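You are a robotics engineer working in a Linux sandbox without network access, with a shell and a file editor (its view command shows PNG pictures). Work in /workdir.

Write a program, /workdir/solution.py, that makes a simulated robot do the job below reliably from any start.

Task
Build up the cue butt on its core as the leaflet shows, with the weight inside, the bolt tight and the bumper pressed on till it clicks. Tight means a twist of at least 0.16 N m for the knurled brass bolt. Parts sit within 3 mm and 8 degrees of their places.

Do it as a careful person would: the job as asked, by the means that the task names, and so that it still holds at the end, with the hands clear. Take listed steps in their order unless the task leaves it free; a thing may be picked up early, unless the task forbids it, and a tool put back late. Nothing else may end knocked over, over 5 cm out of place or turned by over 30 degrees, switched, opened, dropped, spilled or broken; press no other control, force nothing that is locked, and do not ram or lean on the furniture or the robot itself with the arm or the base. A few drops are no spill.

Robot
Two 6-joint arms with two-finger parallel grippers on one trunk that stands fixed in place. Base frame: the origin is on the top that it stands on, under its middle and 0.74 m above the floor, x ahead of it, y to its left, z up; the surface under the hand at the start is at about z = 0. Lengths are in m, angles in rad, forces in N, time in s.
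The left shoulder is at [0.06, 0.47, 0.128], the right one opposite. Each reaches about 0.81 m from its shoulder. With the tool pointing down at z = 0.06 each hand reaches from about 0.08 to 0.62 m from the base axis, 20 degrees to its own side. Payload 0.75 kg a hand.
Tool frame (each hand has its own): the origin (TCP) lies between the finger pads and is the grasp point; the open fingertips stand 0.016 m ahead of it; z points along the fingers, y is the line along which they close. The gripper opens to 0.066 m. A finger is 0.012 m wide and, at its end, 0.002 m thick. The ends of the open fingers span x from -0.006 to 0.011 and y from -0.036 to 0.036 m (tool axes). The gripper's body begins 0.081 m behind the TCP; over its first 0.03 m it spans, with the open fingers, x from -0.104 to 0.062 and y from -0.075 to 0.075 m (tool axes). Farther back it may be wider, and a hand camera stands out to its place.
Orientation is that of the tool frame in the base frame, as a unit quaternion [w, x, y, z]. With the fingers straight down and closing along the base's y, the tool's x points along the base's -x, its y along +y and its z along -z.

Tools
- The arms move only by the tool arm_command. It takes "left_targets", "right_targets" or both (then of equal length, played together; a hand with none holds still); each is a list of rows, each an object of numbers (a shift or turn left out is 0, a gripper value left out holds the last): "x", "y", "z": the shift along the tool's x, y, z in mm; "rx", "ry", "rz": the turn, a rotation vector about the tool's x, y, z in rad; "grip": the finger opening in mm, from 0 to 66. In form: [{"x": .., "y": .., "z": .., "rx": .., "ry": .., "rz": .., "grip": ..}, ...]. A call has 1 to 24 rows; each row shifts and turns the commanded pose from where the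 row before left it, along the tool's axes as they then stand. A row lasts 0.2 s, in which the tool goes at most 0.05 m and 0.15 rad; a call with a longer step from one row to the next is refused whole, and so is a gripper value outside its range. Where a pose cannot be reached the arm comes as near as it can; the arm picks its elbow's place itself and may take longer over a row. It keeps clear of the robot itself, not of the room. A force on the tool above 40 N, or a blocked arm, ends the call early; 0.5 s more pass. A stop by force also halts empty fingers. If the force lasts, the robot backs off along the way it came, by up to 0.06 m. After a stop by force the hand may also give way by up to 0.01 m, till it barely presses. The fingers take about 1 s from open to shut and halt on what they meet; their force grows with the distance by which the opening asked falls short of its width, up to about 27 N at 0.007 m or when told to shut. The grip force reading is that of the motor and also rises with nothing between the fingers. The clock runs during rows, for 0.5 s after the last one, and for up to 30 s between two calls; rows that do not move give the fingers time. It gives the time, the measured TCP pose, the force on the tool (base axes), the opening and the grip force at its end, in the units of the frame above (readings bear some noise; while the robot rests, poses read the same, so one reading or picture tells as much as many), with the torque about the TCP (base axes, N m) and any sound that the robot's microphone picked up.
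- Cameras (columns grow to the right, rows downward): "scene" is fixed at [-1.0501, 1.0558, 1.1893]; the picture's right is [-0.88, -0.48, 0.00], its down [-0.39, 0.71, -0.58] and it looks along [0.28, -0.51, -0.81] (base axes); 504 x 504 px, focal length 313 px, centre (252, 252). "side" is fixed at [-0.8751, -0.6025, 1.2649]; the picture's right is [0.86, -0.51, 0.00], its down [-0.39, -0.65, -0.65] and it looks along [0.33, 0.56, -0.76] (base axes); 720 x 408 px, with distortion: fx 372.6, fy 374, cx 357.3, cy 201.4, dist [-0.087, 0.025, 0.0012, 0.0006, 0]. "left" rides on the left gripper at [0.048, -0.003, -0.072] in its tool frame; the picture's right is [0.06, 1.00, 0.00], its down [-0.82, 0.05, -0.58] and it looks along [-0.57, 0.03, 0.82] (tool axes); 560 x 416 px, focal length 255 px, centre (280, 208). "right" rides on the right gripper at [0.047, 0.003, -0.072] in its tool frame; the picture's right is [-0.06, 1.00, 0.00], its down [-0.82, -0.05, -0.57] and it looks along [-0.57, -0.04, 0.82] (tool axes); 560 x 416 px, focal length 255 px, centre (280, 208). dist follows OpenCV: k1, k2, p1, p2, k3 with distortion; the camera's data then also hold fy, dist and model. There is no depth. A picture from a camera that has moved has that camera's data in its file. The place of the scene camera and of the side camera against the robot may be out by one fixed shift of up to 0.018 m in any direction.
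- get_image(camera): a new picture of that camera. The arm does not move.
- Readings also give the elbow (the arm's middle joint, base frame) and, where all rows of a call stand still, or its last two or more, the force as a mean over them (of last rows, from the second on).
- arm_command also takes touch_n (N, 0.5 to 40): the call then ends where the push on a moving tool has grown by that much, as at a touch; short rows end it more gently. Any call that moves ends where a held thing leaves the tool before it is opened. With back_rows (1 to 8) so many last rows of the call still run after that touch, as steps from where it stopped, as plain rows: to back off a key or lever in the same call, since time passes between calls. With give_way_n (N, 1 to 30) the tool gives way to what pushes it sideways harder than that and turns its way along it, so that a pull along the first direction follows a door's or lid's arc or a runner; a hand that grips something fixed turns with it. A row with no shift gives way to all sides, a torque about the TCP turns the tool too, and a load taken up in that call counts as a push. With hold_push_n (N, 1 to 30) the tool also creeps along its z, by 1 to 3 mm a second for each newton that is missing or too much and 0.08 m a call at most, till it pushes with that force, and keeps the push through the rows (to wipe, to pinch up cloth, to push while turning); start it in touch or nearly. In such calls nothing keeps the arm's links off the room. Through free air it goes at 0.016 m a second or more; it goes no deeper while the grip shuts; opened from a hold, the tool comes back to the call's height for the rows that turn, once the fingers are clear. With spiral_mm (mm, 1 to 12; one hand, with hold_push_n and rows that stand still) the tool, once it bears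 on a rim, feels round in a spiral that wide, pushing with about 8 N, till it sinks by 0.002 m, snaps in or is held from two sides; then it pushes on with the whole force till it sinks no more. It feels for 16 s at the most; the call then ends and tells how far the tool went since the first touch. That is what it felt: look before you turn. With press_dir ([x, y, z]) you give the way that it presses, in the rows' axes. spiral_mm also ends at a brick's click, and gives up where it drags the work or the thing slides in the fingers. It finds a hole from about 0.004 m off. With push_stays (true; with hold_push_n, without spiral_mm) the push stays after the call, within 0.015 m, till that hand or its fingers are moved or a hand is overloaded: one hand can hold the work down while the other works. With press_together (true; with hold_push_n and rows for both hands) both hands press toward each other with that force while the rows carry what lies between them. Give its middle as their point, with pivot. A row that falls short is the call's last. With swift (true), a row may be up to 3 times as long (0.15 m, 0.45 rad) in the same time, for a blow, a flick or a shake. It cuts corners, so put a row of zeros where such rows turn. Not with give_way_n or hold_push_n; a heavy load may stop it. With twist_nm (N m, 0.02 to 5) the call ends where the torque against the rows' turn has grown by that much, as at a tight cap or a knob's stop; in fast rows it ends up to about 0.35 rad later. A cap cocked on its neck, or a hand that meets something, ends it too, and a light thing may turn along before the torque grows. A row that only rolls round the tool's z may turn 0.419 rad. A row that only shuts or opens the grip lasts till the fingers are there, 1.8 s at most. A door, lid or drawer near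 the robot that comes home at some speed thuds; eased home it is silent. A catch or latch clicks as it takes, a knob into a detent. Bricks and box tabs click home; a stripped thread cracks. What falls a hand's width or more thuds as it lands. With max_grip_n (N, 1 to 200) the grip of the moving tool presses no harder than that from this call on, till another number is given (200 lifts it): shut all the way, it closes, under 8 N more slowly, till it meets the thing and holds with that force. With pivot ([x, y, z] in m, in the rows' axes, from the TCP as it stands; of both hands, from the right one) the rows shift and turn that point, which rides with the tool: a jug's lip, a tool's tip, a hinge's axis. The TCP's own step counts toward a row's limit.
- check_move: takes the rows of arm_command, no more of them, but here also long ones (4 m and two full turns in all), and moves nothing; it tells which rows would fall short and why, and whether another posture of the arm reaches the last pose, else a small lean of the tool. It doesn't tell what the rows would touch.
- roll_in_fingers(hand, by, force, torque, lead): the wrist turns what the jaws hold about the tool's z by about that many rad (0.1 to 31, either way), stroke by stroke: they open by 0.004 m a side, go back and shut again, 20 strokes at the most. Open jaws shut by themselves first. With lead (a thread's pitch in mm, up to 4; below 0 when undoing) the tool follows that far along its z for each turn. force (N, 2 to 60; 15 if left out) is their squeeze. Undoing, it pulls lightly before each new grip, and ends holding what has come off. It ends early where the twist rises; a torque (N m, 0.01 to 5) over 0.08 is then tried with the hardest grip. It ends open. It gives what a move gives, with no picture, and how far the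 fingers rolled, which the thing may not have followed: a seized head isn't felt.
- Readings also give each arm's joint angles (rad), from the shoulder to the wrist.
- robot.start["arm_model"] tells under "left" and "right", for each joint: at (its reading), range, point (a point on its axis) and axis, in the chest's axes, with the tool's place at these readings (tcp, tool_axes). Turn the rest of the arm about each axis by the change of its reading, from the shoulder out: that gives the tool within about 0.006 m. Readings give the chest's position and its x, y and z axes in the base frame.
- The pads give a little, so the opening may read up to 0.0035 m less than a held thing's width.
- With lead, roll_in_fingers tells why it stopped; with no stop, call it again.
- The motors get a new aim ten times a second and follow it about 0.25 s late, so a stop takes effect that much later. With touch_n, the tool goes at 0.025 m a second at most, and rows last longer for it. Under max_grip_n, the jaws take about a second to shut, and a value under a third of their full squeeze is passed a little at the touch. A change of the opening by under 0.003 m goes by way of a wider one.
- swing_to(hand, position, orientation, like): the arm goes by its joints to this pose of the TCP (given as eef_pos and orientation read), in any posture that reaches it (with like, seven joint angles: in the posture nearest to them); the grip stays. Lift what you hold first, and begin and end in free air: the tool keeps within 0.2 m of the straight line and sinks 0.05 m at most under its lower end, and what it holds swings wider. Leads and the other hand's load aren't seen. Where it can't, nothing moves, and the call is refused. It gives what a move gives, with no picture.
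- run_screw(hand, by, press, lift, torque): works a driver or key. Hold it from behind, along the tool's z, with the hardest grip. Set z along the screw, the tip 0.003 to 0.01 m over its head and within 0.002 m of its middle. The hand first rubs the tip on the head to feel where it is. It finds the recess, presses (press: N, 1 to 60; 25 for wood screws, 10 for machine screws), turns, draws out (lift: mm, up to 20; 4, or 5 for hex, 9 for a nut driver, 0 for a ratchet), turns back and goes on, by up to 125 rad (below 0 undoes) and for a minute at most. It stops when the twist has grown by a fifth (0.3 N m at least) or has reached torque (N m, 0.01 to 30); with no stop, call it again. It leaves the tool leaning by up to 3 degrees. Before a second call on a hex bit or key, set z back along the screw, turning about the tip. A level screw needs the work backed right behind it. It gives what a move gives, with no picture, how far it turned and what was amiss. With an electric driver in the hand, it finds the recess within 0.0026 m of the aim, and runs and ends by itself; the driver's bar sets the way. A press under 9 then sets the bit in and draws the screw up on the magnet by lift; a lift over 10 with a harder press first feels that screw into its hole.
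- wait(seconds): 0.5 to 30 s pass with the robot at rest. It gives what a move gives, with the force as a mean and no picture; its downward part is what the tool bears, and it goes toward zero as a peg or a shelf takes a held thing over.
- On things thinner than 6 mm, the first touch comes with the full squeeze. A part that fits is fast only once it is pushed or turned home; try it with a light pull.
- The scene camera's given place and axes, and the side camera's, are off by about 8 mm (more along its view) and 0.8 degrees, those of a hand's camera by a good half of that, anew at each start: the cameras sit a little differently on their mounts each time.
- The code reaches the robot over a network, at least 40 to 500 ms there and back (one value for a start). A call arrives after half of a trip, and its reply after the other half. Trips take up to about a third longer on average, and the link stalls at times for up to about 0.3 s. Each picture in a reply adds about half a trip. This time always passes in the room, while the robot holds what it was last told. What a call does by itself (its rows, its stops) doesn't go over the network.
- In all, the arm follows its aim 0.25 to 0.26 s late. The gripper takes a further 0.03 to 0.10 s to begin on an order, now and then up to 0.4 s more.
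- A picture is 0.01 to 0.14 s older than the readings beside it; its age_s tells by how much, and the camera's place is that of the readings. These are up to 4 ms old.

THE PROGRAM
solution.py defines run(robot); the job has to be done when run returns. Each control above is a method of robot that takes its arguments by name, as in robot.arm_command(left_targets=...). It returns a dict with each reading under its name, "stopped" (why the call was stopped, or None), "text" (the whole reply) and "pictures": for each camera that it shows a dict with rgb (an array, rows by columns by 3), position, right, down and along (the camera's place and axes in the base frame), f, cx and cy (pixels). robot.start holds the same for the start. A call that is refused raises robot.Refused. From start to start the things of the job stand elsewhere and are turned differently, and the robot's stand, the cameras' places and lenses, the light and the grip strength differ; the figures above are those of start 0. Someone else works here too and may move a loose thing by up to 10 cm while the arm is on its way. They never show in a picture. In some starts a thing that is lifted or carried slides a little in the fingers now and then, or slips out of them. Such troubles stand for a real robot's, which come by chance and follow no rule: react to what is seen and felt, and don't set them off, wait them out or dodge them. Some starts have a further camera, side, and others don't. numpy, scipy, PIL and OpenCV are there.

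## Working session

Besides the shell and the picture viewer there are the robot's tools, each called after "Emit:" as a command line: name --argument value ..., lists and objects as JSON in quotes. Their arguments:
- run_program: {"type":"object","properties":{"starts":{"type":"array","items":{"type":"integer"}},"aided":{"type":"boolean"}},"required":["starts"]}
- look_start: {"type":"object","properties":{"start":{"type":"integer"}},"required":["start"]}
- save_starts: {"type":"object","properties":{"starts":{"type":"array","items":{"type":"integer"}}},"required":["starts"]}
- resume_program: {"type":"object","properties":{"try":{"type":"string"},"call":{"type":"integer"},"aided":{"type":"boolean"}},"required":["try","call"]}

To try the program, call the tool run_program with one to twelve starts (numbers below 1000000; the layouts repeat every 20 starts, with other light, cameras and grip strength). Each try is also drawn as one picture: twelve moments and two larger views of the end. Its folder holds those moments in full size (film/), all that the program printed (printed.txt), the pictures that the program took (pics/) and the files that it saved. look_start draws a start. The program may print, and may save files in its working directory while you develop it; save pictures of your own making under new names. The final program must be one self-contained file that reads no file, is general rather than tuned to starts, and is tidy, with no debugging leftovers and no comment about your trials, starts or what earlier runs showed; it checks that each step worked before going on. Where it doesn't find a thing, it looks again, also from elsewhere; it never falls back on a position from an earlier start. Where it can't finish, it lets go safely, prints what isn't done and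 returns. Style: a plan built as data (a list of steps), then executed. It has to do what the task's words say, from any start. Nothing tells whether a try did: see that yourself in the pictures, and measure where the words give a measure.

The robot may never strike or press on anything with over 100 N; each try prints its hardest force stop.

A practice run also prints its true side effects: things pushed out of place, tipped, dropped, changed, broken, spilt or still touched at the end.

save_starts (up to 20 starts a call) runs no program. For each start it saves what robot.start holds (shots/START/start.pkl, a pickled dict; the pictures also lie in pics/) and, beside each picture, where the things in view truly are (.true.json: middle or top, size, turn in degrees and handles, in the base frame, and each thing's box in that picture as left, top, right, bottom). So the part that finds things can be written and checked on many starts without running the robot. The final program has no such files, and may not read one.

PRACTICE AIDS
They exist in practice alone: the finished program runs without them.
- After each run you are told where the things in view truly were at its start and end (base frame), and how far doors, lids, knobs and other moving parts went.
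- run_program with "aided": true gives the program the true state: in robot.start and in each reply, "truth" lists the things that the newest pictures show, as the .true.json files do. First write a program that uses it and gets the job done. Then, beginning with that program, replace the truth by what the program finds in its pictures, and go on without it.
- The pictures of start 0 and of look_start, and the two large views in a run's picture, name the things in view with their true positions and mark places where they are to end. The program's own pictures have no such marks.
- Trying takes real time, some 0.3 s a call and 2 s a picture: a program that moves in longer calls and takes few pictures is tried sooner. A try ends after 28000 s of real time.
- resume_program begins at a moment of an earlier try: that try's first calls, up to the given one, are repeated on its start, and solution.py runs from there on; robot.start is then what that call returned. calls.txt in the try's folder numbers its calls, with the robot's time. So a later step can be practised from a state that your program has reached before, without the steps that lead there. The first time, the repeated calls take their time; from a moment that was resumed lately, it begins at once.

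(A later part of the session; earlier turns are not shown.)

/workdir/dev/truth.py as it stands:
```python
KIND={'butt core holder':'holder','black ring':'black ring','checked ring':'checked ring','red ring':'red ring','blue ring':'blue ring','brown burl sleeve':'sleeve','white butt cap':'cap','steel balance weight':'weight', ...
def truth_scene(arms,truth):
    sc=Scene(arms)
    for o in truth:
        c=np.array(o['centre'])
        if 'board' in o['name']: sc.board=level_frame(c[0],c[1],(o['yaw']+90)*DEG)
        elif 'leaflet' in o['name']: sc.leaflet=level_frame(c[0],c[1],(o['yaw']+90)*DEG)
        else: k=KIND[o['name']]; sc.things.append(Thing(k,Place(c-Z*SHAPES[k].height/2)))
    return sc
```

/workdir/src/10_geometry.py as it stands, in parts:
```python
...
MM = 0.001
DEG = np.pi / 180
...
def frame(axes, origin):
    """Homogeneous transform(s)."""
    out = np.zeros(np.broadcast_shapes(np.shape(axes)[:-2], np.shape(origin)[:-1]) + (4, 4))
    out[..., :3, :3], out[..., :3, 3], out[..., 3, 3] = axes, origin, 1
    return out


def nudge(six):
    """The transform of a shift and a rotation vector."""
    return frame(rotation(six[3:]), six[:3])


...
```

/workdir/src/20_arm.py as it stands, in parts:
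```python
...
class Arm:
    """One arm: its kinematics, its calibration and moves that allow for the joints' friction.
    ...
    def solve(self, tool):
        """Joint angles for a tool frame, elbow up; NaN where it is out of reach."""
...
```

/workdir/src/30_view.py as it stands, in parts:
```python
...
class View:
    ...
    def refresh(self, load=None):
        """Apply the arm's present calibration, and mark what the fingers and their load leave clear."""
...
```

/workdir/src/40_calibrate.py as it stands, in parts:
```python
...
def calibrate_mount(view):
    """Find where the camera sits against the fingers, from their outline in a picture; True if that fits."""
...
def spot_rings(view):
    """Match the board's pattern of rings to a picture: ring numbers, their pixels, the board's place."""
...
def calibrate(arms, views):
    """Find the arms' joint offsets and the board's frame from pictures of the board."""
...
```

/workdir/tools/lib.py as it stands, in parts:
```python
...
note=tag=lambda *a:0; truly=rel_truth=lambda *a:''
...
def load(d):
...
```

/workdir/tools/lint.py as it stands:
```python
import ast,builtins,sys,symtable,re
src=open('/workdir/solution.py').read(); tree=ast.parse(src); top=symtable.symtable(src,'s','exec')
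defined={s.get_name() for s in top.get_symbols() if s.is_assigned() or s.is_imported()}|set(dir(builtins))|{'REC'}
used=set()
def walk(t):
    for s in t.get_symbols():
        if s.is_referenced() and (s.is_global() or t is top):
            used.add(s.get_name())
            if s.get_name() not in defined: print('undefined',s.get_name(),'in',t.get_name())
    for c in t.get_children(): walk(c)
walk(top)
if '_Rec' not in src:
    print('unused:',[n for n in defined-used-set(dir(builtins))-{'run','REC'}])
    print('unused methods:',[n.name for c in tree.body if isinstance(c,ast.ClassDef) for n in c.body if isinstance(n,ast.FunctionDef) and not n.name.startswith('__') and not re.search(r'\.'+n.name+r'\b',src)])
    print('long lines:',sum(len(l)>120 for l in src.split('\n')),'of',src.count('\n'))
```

```bash
cd /workdir; awk '/STEP 1 /{p=1} p' runs/019_start14/notes.txt | head -48 | cut -c1-190
```

```text
86 ==== STEP 1 slide part 1, a black ring, onto the core t 314.90
86 pick black ring left 1.72 [-0.0 -0.0 -1.0] 44.90
88 hover [0.8 -1.1 -0.1] (0.67 99) 0.59 err[7 -3 -1]T0
91 hover [1.0 -0.8 1.4] (0.59 108) 0.52 err[7 -2 1]T0
92 at [-0.3 -0.7 -1.1]
93 shut [-0.4 -1.0 -0.4] 30.10 32.80
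95 load [2.8 0.0 10.9] [1.1 0.1 -0.1] [0.1 -0.3] (0.38 99) slid [1.1 0.1 0.0] [0.4 -0.3] (0.37 99) 30.10 err[8 -2 1]T0
98 load [2.8 0.0 10.9] [1.2 0.0 -0.2] [0.3 -0.4] (0.32 100) slid [1.2 0.0 -0.1] [0.9 -0.5] (0.26 100) 30.10 err[6 -1 2]T0
100 load [2.8 0.0 10.9] [1.1 0.1 0.0] [0.4 -0.4] (0.36 100) slid [0.9 0.0 0.3] [0.5 -0.8] (0.41 100) 30.10 err[6 -1 1]T0
100 holder [0.1 0.2 0.5] (0.82 177) (0.84 161)
100 top [-0.0 0.0 0.1] (0.74 54) (0.75 48) [0.0 0.0 0.2] (0.78 75) (0.80 67) err[6 -1 2]T0
106 load [2.8 0.0 10.9] [0.7 -0.0 0.6] [0.2 -0.9] (0.50 99) slid [0.5 -0.1 1.3] [1.3 -1.2] (0.52 100) 30.10 err[6 -2 1]T0
106 over [0.1 0.4 3.2] 0.61 true[0 1 4]T0
108 load [2.8 0.0 10.9] [0.8 0.0 0.1] [-2.8 -0.5] (0.51 96) slid [0.0 0.0 2.3] [1.5 -0.7] (0.65 70) 30.10 err[6 -1 2]T1
108 SLID
108 in [0.7 0.4 -8.2] 1.10 true[0 0 -6]T1
109 lowered 79.00 106.50 [-0.1 -0.3 -77.3]
113 holder [0.3 0.1 -0.3] (0.67 307)
113 scan black ring -2:0.76 -0:0.66 2:0.44 4:0.41 6:0.32 8:0.26 104:0.21 true[0 0 -109]T0
113 ==== STEP 2 slide part 2, a checked ring, onto the core t 389.10
113 pick checked ring left 1.72 [0.0 -0.0 -1.0] 44.90
116 hover [1.2 -0.9 0.6] (0.81 101) 0.80 err[8 -2 1]T0
119 hover [1.1 -0.7 2.2] (0.65 110) 0.62 err[7 -2 2]T0
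120 at [0.0 -0.8 1.2]
121 shut [0.2 -1.2 1.9] 29.70 32.60
123 load [2.3 -0.0 8.1] [0.7 0.1 0.7] [-2.3 1.3] (0.58 98) slid [-0.1 0.1 2.4] [-0.9 0.5] (0.48 98) 29.70 err[8 -2 1]T0
126 load [2.3 -0.0 8.1] [0.6 0.1 0.4] [-3.9 -0.3] (0.55 94) slid [-0.3 0.1 2.6] [0.2 -0.4] (0.49 97) 29.70 err[6 -1 1]T3
128 load [2.3 -0.0 8.1] [0.6 0.1 0.6] [-4.1 -0.3] (0.55 95) slid [-0.2 0.1 2.6] [-0.3 -0.1] (0.47 98) 29.70 err[6 -1 2]T3
128 holder [-0.4 0.2 -0.9] (0.72 179) (0.65 220)
128 top [0.0 0.0 0.1] (0.66 54) (0.62 54) [0.0 0.0 0.1] (0.67 75) (0.58 71) err[6 -1 0]T0
135 load [2.3 -0.0 8.1] [0.4 0.1 1.4] [-0.9 -0.3] (0.61 95) slid [-0.2 0.1 2.4] [-0.9 -0.3] (0.45 95) 29.70 err[6 -1 1]T3
135 over [-1.1 -2.4 3.5] 3.23 true[-1 -3 2]T3
138 load [2.3 -0.0 8.1] [0.4 0.1 1.3] [-1.1 -0.2] (0.62 95) slid [-0.1 0.1 2.3] [-1.1 -0.1] (0.45 95) 29.70 err[6 -1 1]T0
138 over [-0.8 -2.2 5.2] 0.11 true[-1 -2 4]T0
141 load [2.3 -0.0 8.1] [0.4 0.1 1.4] [-1.5 -0.1] (0.62 97) slid [-0.1 0.1 2.3] [-1.4 -0.1] (0.49 98) 29.70 err[6 -1 1]T0
141 over [-1.0 -2.1 3.4] 0.23 true[-1 -2 2]T0
143 load [2.3 -0.0 8.1] [0.4 0.1 1.4] [-1.6 -0.0] (0.63 95) slid [-0.1 0.1 2.3] [-1.4 0.2] (0.49 95) 29.70 err[7 -1 1]T1
143 in [-0.2 -0.6 -1.5] 1.22 true[-1 -1 -3]T1
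143 SETBACK slide part 2, a checked ring, onto the core Setback('the checked ring met the edge of the core')
147 load [3.5 0.1 7.9] [-0.7 0.0 1.3] [-1.5 -0.1] (0.64 95) slid [-1.3 -0.0 2.5] [-1.3 0.1] (0.49 96) 29.70 err[6 -1 1]T1
149 load [3.5 0.1 7.9] [-0.7 0.1 1.2] [-0.8 0.4] (0.66 96) slid [-1.4 0.0 2.6] [-0.8 0.1] (0.51 96) 29.70 err[6 -1 1]T1
151 load [3.5 0.1 7.9] [-0.6 0.2 1.0] [-0.9 0.5] (0.64 95) slid [-1.2 0.1 2.3] [-1.2 0.1] (0.57 96) 29.70 err[6 -2 1]T0
151 holder [0.2 0.3 0.3] (0.75 176) (0.57 215)
151 top [0.0 0.0 0.1] (0.76 54) (0.60 54) [0.0 0.0 0.2] (0.73 75) (0.62 72) err[6 -1 1]T0
158 load [3.5 0.1 7.9] [-0.7 0.0 1.2] [-1.6 0.2] (0.67 95) slid [-1.2 0.0 2.3] [-1.5 0.2] (0.52 95) 29.70 err[6 -1 1]T0
158 over [-0.8 -2.2 3.0] 0.67 true[-1 -2 3]T0
161 load [3.5 0.1 7.9] [-0.6 0.1 1.1] [-1.7 0.2] (0.66 95) slid [-1.2 0.0 2.3] [-1.5 0.1] (0.51 96) 29.70 err[6 -1 1]T0
161 over [-0.1 -2.1 3.9] 0.19 true[0 -2 4]T0
```

```bash
cd /workdir; cat >> tools/lib.py <<'EOF'
def surveys(d):
    """the untagged survey views of a run, split per survey; truth scene"""
    log,arms,views,truth=load('runs/'+d); views=[v for v in views if v.n>0]
    notes=open(f'runs/{d}/notes.txt').read().split('\n'); ends=[int(l.split()[0]) for l in notes if ' mount ' in l][1::2]
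    out=[]
    for e in ends: out.append([v for v in views if v.n<=e][-22:])
    first={}
    T=[l[0] if 'black' not in k and 'checked' not in k else None for k,l in truth.items()]
    return arms,out,truth_scene(arms,[o for o in T if o]),views
EOF
cat > tools/t25.py <<'EOF'
from lib import *
for d in sys.argv[1:]:
    arms,S,ts,_=surveys(d)
    for views in S[:3]:
        for a in arms: a.offset,a.slack=np.zeros(6),np.eye(4); calibrate_mount([v for v in views if v.arm is a][0])
        for v in views: v.refresh()
        print(d,'true board',ts.board[:2,3]/MM)
        print('  ',*['%s%d(%d,%d,%d)'%(v.arm.side[0],len(k),b[0]/MM,b[1]/MM,b[2]/DEG) for v in views for k,px,b in [spot_rings(v)]])
        try: B=calibrate(arms,views); print('  ',B[:2,3]/MM,np.arctan2(B[1,0],B[0,0])/DEG,*[a.offset/DEG for a in arms])
        except Setback as e: print('  ',e)
EOF
(python tools/t25.py 019_start7 > v/o1.txt 2>&1 &  python tools/t25.py 019_start14 019_start16 > v/o2.txt 2>&1; wait); cat v/o1.txt v/o2.txt | cut -c1-420
```

```text
019_start7 true board [168.  90.]
   l0(400,229,-8) l1(330,234,5) l3(220,90,-2) l8(145,95,-2) l5(145,95,-5) l1(265,20,8) l5(140,85,-2) l2(210,215,14) l6(145,90,-2) l1(325,10,-11) l4(150,85,-2) r2(435,-210,-14) r1(395,-205,-8) r1(325,0,-5) r3(145,95,0) r2(115,25,-8) r3(105,130,-14) r1(260,-60,-5) r1(240,-60,11) r2(145,114,2) r2(145,114,-2) r1(220,-60,11)
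   [175.76  94.67] 0.9159901418632073 [ 0.12  0.09 -0.13  2.61 -0.64 -2.98] [-0.1   1.62  1.1  -4.39 -1.99 -3.14]
019_start7 true board [168.  90.]
   l1(380,229,-17) l1(310,140,-2) l4(150,90,-2) l7(145,95,-2) l5(145,95,-2) l3(140,-135,-2) l8(140,85,-2) l2(200,220,17) l5(145,90,-2) l1(315,10,-8) l5(150,85,-2) r1(414,-205,17) r1(325,-60,-5) r1(210,-60,14) r3(150,100,0) r2(85,-35,0) r4(195,109,14) r1(325,-60,-5) r1(245,-60,8) r3(120,-120,17) r4(160,114,2) r1(320,-60,-5)
   [167.16  91.37] -0.40912701195387796 [-1.2   0.28 -0.35  2.57 -0.6  -2.98] [ 0.3   0.98 -0.74 -2.05  0.99  0.6 ]
019_start7 true board [168.  90.]
   l1(390,229,-14) l1(300,169,-8) l4(155,95,-2) l8(150,95,-2) l3(145,95,-5) l1(270,15,8) l6(145,85,-2) l2(210,215,14) l6(145,90,-2) l1(325,10,-11) l5(160,90,0) r2(445,-205,-5) r1(385,35,-17) r1(325,0,-5) r3(145,100,0) r2(90,-35,0) r5(150,104,2) r1(260,-60,-5) r2(229,-60,17) r2(65,-120,17) r1(240,130,11) r1(220,-60,11)
   [168.97  92.93] -0.10930799756363442 [-0.88  0.05 -0.07  2.59 -0.65 -2.95] [ 1.39  1.9  -1.54 -2.95  1.18  1.51]
019_start14 true board [318.  40.]
   l0(400,39,2) l3(305,44,0) l7(300,54,0) l5(305,60,0) l3(285,54,-8) l3(315,54,-2) l8(305,39,0) l5(305,20,0) l5(305,44,0) l3(305,60,0) l4(305,44,0) r2(365,-109,14) r2(335,-200,-17) r5(300,25,0) r5(295,20,2) r3(300,20,0) r8(305,30,0) r4(355,-120,14) r3(315,65,-2) r3(300,39,0) r6(310,25,0) r3(305,35,0)
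   [324.02  38.44] -0.11487482747993033 [-0.83  0.22 -0.48  2.16 -1.81  0.32] [ 0.64 -0.18 -0.27 -2.48 -1.15 -0.16]
019_start16 true board [218. -60.]
   l1(404,-100,-14) l0(380,10,0) l4(220,-70,0) l6(215,-70,0) l4(200,-74,-2) l7(220,-74,0) l4(225,-65,0) l3(234,-60,2) l5(220,-65,0) l3(215,-84,0) l3(225,-65,0) r1(445,-169,-14) r2(395,-185,-17) r7(220,-79,0) r6(220,-84,0) r3(210,-74,5) r5(225,-74,0) r7(220,-65,0) r2(360,-234,-5) r3(215,-65,0) r3(215,-70,-2) r3(215,-74,0)
   [218.3  -57.38] 0.7851874855993618 [ 0.91  0.18  0.06 -0.31  1.25  0.07] [ 0.76 -0.1  -0.23 -0.21 -1.39 -1.4 ]
019_start16 true board [218. -60.]
   l0(445,-19,-11) l0(380,5,0) l5(225,-70,0) l6(215,-70,0) l3(200,-74,-2) l7(220,-70,0) l2(200,-60,-8) l2(290,234,0) l5(220,-65,0) l3(215,-84,0) l2(245,-65,5) r1(445,-169,-14) r1(395,-185,-17) r5(220,-74,0) r7(220,-79,0) r4(225,-79,0) r5(215,-74,-2) r7(220,-65,0) r2(360,-234,-5) r4(215,-65,0) r2(245,-70,5) r3(210,-70,2)
   [218.57 -57.42] 0.7790844765334077 [ 0.95  0.15  0.14 -0.32  1.17  0.11] [ 0.72 -0.17 -0.13 -0.23 -1.46 -1.39]
019_start16 true board [218. -60.]
   l1(395,-100,-17) l1(390,-49,2) l5(229,-70,2) l6(215,-74,0) l5(215,-70,0) l7(220,-74,0) l3(220,-70,0) l2(265,-65,-8) l5(220,-70,0) l3(215,-84,0) l3(234,-65,2) r1(445,-169,-17) r1(395,-185,-17) r5(220,-74,0) r7(220,-79,0) r5(225,-84,0) r5(215,-74,-2) r6(220,-65,0) r3(360,-234,-5) r4(215,-65,0) r3(225,-70,0) r3(210,-70,2)
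   [218.32 -57.52] 0.7811737431940295 [ 0.92  0.07  0.26 -0.32  1.1   0.08] [ 0.76 -0.14 -0.21 -0.22 -1.39 -1.34]
```

```bash
cd /workdir; cat > tools/t26.py <<'EOF'
from lib import *
d,a0,a1=sys.argv[1],int(sys.argv[2]),int(sys.argv[3]); side=sys.argv[4]
log=pickle.load(open(f'runs/{d}/log.pkl','rb'))
class R: start=log[0]['res']
if 'pictures' not in R.start or side not in R.start['pictures']: R.start={**pickle.load(open('/workdir/shots/2/start.pkl','rb')),**{k:v for k,v in R.start.items() if k!='pictures'}}
arm=Arm(R,side); aim=None
for e in log[1:]:
    k=e['args']
    if e['kind']=='swing_to' and k['hand']==side:
        w,*xyz=k['orientation']; aim=frame(Rotation.from_quat([*xyz,w]).as_matrix(),k['position'])
    if side+'_targets' in k:
        for r in k[side+'_targets']: aim=aim@nudge(np.array([r['x']*MM,r['y']*MM,r['z']*MM,r['rx'],r['ry'],r['rz']]))
        arm.note(e['res'])
        if a0<=e['n']<=a1: print(e['n'],len(k[side+'_targets']),'q',arm.read_joints.round(3),'aim-q',((arm.solve(aim)-arm.read_joints)*1000).round(0),(arm.read_pose[:3,3]/MM).round(1),e['res'][side+'_ft_force'],[l[:70] for l in e['res']['text'].split('\n') if not l.startswith(('left','right','chest','time_s'))])
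EOF
python tools/t26.py 019_start14 125 146 left; echo;  python tools/t26.py 019_start14 101 107 left
```

```text
125 4 q [-1.05  0.45  1.02 -0.08  1.74  2.58] aim-q [ -9. -13. -12.  -1.   1.  -0.] [279.2  54.7 200.8] [-5.5, 10.1, -4.5] []
127 10 q [-0.99  0.41  1.08 -0.07  1.72  2.65] aim-q [ -1. -40.  11.   0.  -8.  -2.] [301.7  77.1 203.3] [8.4, -12.7, 3.1] []
129 8 q [-1.03  0.56  0.84 -0.06  1.83  2.6 ] aim-q [ -7.  -8. -18.  -1.   8.  -6.] [302.1  46.8 200.4] [-8.1, 13.7, -5.6] []
130 8 q [-1.03  0.57  0.86 -0.07  1.81  2.61] aim-q [ -6. -43.  13.  -2.  -5.   3.] [302.2  44.3 190.8] [5.9, -11.1, 1.7] []
131 8 q [-1.03  0.56  0.87 -0.07  1.81  2.61] aim-q [ -5. -41.   8.  -5.  -6.   3.] [301.2  46.7 191.6] [9.1, -15.0, 4.1] []
132 8 q [-1.02  0.56  0.87 -0.08  1.81  2.61] aim-q [ -7. -41.  10.   3.  -4.   4.] [301.3  45.2 192.8] [9.5, -15.4, 5.1] []
133 8 q [-1.02  0.57  0.87 -0.07  1.81  2.61] aim-q [ -8. -45.  14.   1. -10.   2.] [301.9  46.2 191.3] [9.1, -14.5, 3.7] []
134 8 q [-1.03  0.56  0.87 -0.07  1.81  2.61] aim-q [ -7. -44.  13.   1.  -7.   2.] [301.6  45.6 192.6] [9.5, -14.2, 3.3] []
136 8 q [-1.04  0.52  0.95 -0.04  1.73  2.6 ] aim-q [ -9. -44.  10.   2.  -3.   7.] [301.8  46.1 191.3] [8.6, -13.4, 3.9] []
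137 8 q [-1.04  0.52  0.94 -0.04  1.74  2.6 ] aim-q [ -9. -45.  16.   4. -10.   4.] [301.   46.3 193.4] [8.1, -12.9, 3.5] []
139 8 q [-1.04  0.51  0.95 -0.04  1.73  2.61] aim-q [-10. -39.   5.   1.  -1.   1.] [301.5  46.9 191.8] [8.3, -13.9, 4.1] []
140 8 q [-1.03  0.52  0.94 -0.04  1.74  2.6 ] aim-q [-10. -41.   6.   2.  -3.   3.] [301.2  46.3 191.8] [8.8, -13.8, 4.2] []
142 8 q [-1.04  0.5   1.   -0.04  1.69  2.6 ] aim-q [-10. -26.  11.  -6.  -9.   2.] [301.4  47.9 186.9] [7.4, -9.2, 6.9] []
144 2 q [-1.04  0.5   0.92 -0.04  1.77  2.61] aim-q [ -7. -13. -21.  -3.   3.  -5.] [298.4  49.5 207.7] [-4.7, 9.4, -4.2] []

101 8 q [-1.02  0.51  0.94 -0.04  1.73 -1.37] aim-q [ -5. -40.   9.   0.  -7.  -6.] [309.   48.  200.2] [9.9, -13.4, 5.1] []
102 8 q [-1.02  0.5   0.97 -0.04  1.7  -1.37] aim-q [ -7. -39.   5.   1.  -4.   2.] [310.5  49.5 192.2] [8.7, -13.2, 3.2] []
103 8 q [-1.02  0.5   0.97 -0.04  1.69 -1.37] aim-q [ -4. -35.  -2.  -1.   3.   3.] [307.9  48.  193.6] [9.2, -14.5, 4.3] []
104 8 q [-1.01  0.51  0.96 -0.05  1.71 -1.37] aim-q [ -8. -42.  11.   3.  -5.   3.] [310.5  48.2 193.6] [9.3, -14.2, 5.1] []
105 8 q [-1.02  0.5   0.97 -0.05  1.7  -1.37] aim-q [ -9. -40.   8.   5.  -4.   4.] [309.3  48.9 193.5] [7.9, -13.2, 4.0] []
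107 8 q [-1.02  0.49  1.02 -0.05  1.65 -1.37] aim-q [ -8. -33.  10.   5.  -4.   4.] [308.9  48.5 183.9] [7.2, -11.7, 4.1] []
```

```bash
cd /workdir; sed -i "s/'q',arm.read_joints.round(3),/'q',(arm.read_joints[:5]*1000).round(0),'aim',(arm.solve(aim)[:5]*1000).round(0),/; s/,e\['res'\]\[side+'_ft_force'\]//" tools/t26.py; python tools/t26.py 019_start14 130 141 left;  python tools/t26.py 019_start14 102 105 left; python - <<'EOF'
import pickle,numpy as np
np.set_printoptions(precision=4,suppress=True)
d=pickle.load(open('/workdir/runs/019_start14/s2.pkl','rb')); a=d['arms'][0]; print(a['offset'],a['lag'],a['way'],a['slack'])
EOF
```

```text
130 8 q [-1028.   572.   859.   -66.  1812.] aim [-1034.   530.   872.   -68.  1807.] aim-q [ -6. -43.  13.  -2.  -5.   3.] [302.2  44.3 190.8] []
131 8 q [-1027.   563.   874.   -66.  1811.] aim [-1032.   522.   882.   -70.  1805.] aim-q [ -5. -41.   8.  -5.  -6.   3.] [301.2  46.7 191.6] []
132 8 q [-1024.   563.   869.   -76.  1808.] aim [-1031.   522.   879.   -73.  1804.] aim-q [ -7. -41.  10.   3.  -4.   4.] [301.3  45.2 192.8] []
133 8 q [-1025.   568.   866.   -70.  1815.] aim [-1032.   523.   879.   -69.  1805.] aim-q [ -8. -45.  14.   1. -10.   2.] [301.9  46.2 191.3] []
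134 8 q [-1026.   563.   868.   -69.  1809.] aim [-1033.   520.   882.   -68.  1802.] aim-q [ -7. -44.  13.   1.  -7.   2.] [301.6  45.6 192.6] []
136 8 q [-1036.   515.   951.   -42.  1728.] aim [-1045.   471.   961.   -39.  1724.] aim-q [ -9. -44.  10.   2.  -3.   7.] [301.8  46.1 191.3] []
137 8 q [-1037.   516.   942.   -42.  1738.] aim [-1046.   471.   958.   -38.  1728.] aim-q [ -9. -45.  16.   4. -10.   4.] [301.   46.3 193.4] []
139 8 q [-1036.   511.   955.   -41.  1727.] aim [-1045.   472.   960.   -41.  1726.] aim-q [-10. -39.   5.   1.  -1.   1.] [301.5  46.9 191.8] []
140 8 q [-1035.   518.   944.   -44.  1737.] aim [-1046.   477.   950.   -43.  1734.] aim-q [-10. -41.   6.   2.  -3.   3.] [301.2  46.3 191.8] []
102 8 q [-1017.   500.   972.   -40.  1698.] aim [-1025.   461.   977.   -39.  1694.] aim-q [ -7. -39.   5.   1.  -4.   2.] [310.5  49.5 192.2] []
103 8 q [-1022.   496.   975.   -43.  1694.] aim [-1026.   461.   973.   -43.  1697.] aim-q [ -4. -35.  -2.  -1.   3.   3.] [307.9  48.  193.6] []
104 8 q [-1015.   507.   956.   -49.  1708.] aim [-1023.   465.   967.   -46.  1704.] aim-q [ -8. -42.  11.   3.  -5.   3.] [310.5  48.2 193.6] []
105 8 q [-1017.   501.   966.   -49.  1704.] aim [-1026.   461.   974.   -44.  1700.] aim-q [ -9. -40.   8.   5.  -4.   4.] [309.3  48.9 193.5] []
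[-0.0146  0.0043 -0.0087  0.0377 -0.0314  0.0056] [-0.0026 -0.0229 -0.0063  0.0017  0.004  -0.0027] [-1. -1.  1.  1. -1. -1.] [[ 1.     -0.0002  0.0011  0.0007]
 [ 0.0002  1.      0.0019 -0.0014]
 [-0.0011 -0.0019  1.      0.0002]
 [ 0.      0.      0.      1.    ]]
```

```bash
cd /workdir; ls; wc -l src/*; cat tools/mk.sh; ls runs | tail -20
```

```text
__pycache__
dev
old
pics
runs
shots
solution.py
src
start0
tools
v
  139 src/10_geometry.py
  115 src/15_shapes.py
  185 src/20_arm.py
  127 src/30_view.py
  151 src/40_calibrate.py
  152 src/60_fit.py
  168 src/70_scene.py
  185 src/80_search.py
  163 src/85_grasp.py
  161 src/88_scout.py
  388 src/90_job.py
 1934 total
#!/bin/bash
# mk.sh [RUN/sK] : development build;  mk.sh final : the clean program
cd /workdir
if [ "$1" = final ]; then cat src/*.py | grep -v '#dbg$' > solution.py
else cat src/*.py dev/truth.py dev/util.py > solution.py; [ -n "$1" ] && echo "RESUME='$1'" >> solution.py; cat dev/rec.py >> solution.py; fi
python tools/lint.py; python -m py_compile solution.py
009_start12
009_start2
009_start8
010_start12
010_start2
010_start6
011_start12
012_start2
013_start12
014_start12
015_start12
016_start12
017_start12
018_start12
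019_start10
019_start12
019_start14
019_start16
019_start4
019_start7
```

```bash
cd /workdir; cat src/10_geometry.py src/15_shapes.py
```

```text
"""Build up a cue butt on its core, with two arms and their hand cameras.

The arms are first calibrated against the parts board.  Every part is a body of revolution; it is
found by its colour and then measured by fitting its outline to the pictures, before it is gripped,
in the fingers, and on the core.  Lengths are in m and angles in rad unless said otherwise.
"""

from collections.abc import Callable
from contextlib import suppress
from dataclasses import dataclass, field, replace
from functools import cached_property

import cv2
import numpy as np
from scipy.linalg import block_diag
from scipy.optimize import least_squares
from scipy.spatial.transform import Rotation

MM = 0.001
DEG = np.pi / 180
X, Y, Z = np.eye(3)


class Setback(Exception):
    """A move did not turn out as planned; the step may be tried again."""


# ------------------------------------------------------------------------------------- geometry


def unit(v):
    return v / (np.linalg.norm(v, axis=-1, keepdims=True) + 1e-12)


def dot(a, b):
    return np.sum(a * b, axis=-1)


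def length(v):
    return np.linalg.norm(v, axis=-1)


def angle_between(a, b):
    return np.arccos(np.clip(dot(unit(a), unit(b)), -1, 1))


def heading(angle):
    """Level unit vector(s) at this angle from the x axis."""
    return np.stack([np.cos(angle), np.sin(angle), np.zeros(np.shape(angle))], axis=-1)


def axes_along(axis):
    """Axes whose z is this one and whose y is level."""
    level = unit(np.cross(Z, axis) + 1e-9 * Y)
    return np.column_stack([np.cross(level, axis), level, axis])


def rotation(vector):
    return Rotation.from_rotvec(vector).as_matrix()


def rotation_vector(matrix):
    return Rotation.from_matrix(matrix).as_rotvec()


def about(axis, angle):
    """Rotation(s) about a coordinate axis, given as 0, 1 or 2."""
    i, j = (axis + 1) % 3, (axis + 2) % 3
    out = np.zeros(np.shape(angle) + (3, 3))
    out[..., axis, axis] = 1
    out[..., i, i] = out[..., j, j] = np.cos(angle)
    out[..., j, i] = np.sin(angle)
    out[..., i, j] = -np.sin(angle)
    return out


def frame(axes, origin):
    """Homogeneous transform(s)."""
    out = np.zeros(np.broadcast_shapes(np.shape(axes)[:-2], np.shape(origin)[:-1]) + (4, 4))
    out[..., :3, :3], out[..., :3, 3], out[..., 3, 3] = axes, origin, 1
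    return out


def nudge(six):
    """The transform of a shift and a rotation vector."""
    return frame(rotation(six[3:]), six[:3])


def shifted(pose, shift):
    return frame(pose[..., :3, :3], pose[..., :3, 3] + shift)


def backed(pose, distance):
    """The pose drawn back along its own z."""
    return shifted(pose, -np.asarray(distance)[..., None] * pose[..., :3, 2])


def apply(pose, points):
    return points @ np.swapaxes(pose[..., :3, :3], -1, -2) + (pose[..., None, :3, 3] if pose.ndim > 2 else pose[:3, 3])


def inverse(pose):
    return np.linalg.inv(pose)


def downward(yaw, lean=0.0):
    """Axes of a hand that points down, its camera looking toward yaw; lean < 0 points it that way too."""
    return about(2, yaw) @ about(1, np.pi + lean)


def distance_to_segment(points, a, b):
    along = np.clip(dot(points - a, b - a) / dot(b - a, b - a), 0, 1)
    return length(points - a - along[..., None] * (b - a))


def outside(beyond):
    """Signed distance from a box, given how far a point is beyond each pair of its faces."""
    return length(np.maximum(beyond, 0)) + np.minimum(beyond.max(axis=-1), 0)


@dataclass(frozen=True, eq=False)
class Place:
    """Where a body of revolution is: the middle of its foot and the direction of its upper end."""

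    foot: np.ndarray
    axis: np.ndarray = field(default_factory=Z.copy)

    def moved(self, pose):
        return Place(apply(pose, self.foot), pose[:3, :3] @ self.axis)

    def point(self, height):
        return self.foot + height * self.axis

    def raised(self, height):
        return Place(self.point(height), self.axis)

    @property
    def tilt(self):
        return angle_between(self.axis, Z)


# --------------------------------------------------------------------------------------- things

RING_RADIUS = 15.45 * MM
SEAT, CORE_HEIGHT = 56 * MM, 165 * MM  # where the first ring sits and the core ends, above the holder's foot
BOLT_SHANK = 14.2 * MM


@dataclass(frozen=True, eq=False)
class Shape:
    """A body of revolution: a pile of drums (radius, bottom, top) and further rims (radius, height)."""

    drums: np.ndarray
    rims: np.ndarray
    hollow: tuple = None  # radius and depth of a cup that opens at the foot
    lowest: float = -np.inf  # edges below this height are not looked for

    @cached_property
    def height(self):
        return max([*self.drums[:, 2], *self.rims[:, 1]])

    @cached_property
    def radius(self):
        return self.drums[:, 0].max()

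    def raised(self, height):
        return Shape(self.drums + [0, height, height], self.rims + [0, height])

    def joined(self, other):
        return Shape(np.vstack([self.drums, other.drums]), np.vstack([self.rims, other.rims]))


def turned(*drums, rims=(), hollow=None):
    """A shape from its sizes in mm."""
    return Shape(MM * np.array(drums, float), MM * np.reshape(rims, (-1, 2)), hollow and tuple(MM * np.array(hollow)))


def tube(height, hole):
    return turned((RING_RADIUS / MM, 0, height), rims=[(hole, 0), (hole, height)])


CORE_END = turned((9, 163, 163.6), rims=[(7.8, 165), (5.5, 165)])
SHAPES = {
    "black ring": tube(5, 10),
    "checked ring": tube(8, 10.5),
    "red ring": tube(5, 10),
    "blue ring": tube(5, 10),
    "sleeve": tube(50, 10),
    "cap": tube(19.5, 9.3),
    "weight": turned((5, 1, 39), rims=[(3.8, 0), (3.8, 40)]),
    "bolt": turned((4, 0, 2.6), (4.9, 2.6, 14.2), (12, 14.2, 25.1), rims=[(11, 26.1)]),
    "bumper": turned((15.2, 1.3, 15.4), rims=[(13.9, 18), (13, 0)], hollow=(12.6, 12.5)),
    "holder": turned((61.8, 0, 14.5), (23.5, 14.5, 32.2), (15.45, 32.2, 56), (9, 56, 163.6), rims=CORE_END.rims / MM),
}


@dataclass(eq=False)
class Thing:
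    kind: str
    place: Place
    shape: Shape = None

    def __post_init__(self):
        self.shape = self.shape or SHAPES[self.kind]

    @property
    def middle(self):
        return self.place.point(self.shape.height / 2)

    def at(self, place):
        return replace(self, place=place)

    def moved(self, pose):
        return self.at(self.place.moved(pose))

    def shifted(self, shift):
        return self.at(Place(self.place.foot + shift, self.place.axis))

    def pointed(self, axis):
        """Turned about its middle, so that it has this axis."""
        return self.at(Place(self.middle - axis * self.shape.height / 2, axis))

    def distance(self, points):
        """Signed distance from its surface; holes count as filled."""
        offset = points - self.place.foot
        up = offset @ self.place.axis
        out = np.sqrt(np.maximum(dot(offset, offset) - up**2, 0))
        beyond = [(out - radius, np.maximum(bottom - up, up - top)) for radius, bottom, top in self.shape.drums]
        return outside(np.moveaxis(beyond, 1, -1)).min(axis=0)

    def spokes(self, count):
        return heading((np.arange(count) + 0.5) * 2 * np.pi / count) @ axes_along(self.place.axis).T

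    def skin(self, count=8):
        """Points on its rims and half way between them."""
        rows = [(r, h) for r, bottom, top in self.shape.drums for h in (bottom, (bottom + top) / 2, top)]
        return np.vstack([self.place.point(h) + r * self.spokes(count) for r, h in rows])

    def may_hide(self, points, eye):
        size = np.hypot(self.shape.radius, self.shape.height / 2) + 2 * MM
        return np.any(distance_to_segment(self.middle, points, eye) < size)

    def hides(self, points, eye, shrink=0.25 * MM):
        """Whether it stands between the eye and each of these points."""
        offset, ray = points - self.place.foot, eye - points
        up, climb = offset @ self.place.axis, ray @ self.place.axis + 1e-12
        a, b, c = dot(ray, ray) - climb**2 + 1e-12, dot(offset, ray) - up * climb, dot(offset, offset) - up**2
        hidden = np.zeros(np.shape(up), bool)
        for radius, bottom, top in self.shape.drums + shrink * np.array([-1, 1, -1]):
            spread = np.sqrt(np.maximum(b**2 - a * (c - radius**2), 0))
            ends = np.sort([(bottom - up) / climb, (top - up) / climb], axis=0)
            enter, leave = np.maximum((-b - spread) / a, ends[0]), np.minimum((-b + spread) / a, ends[1])
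            hidden |= np.maximum(enter, 0) < np.minimum(leave, 1)
        return hidden
```

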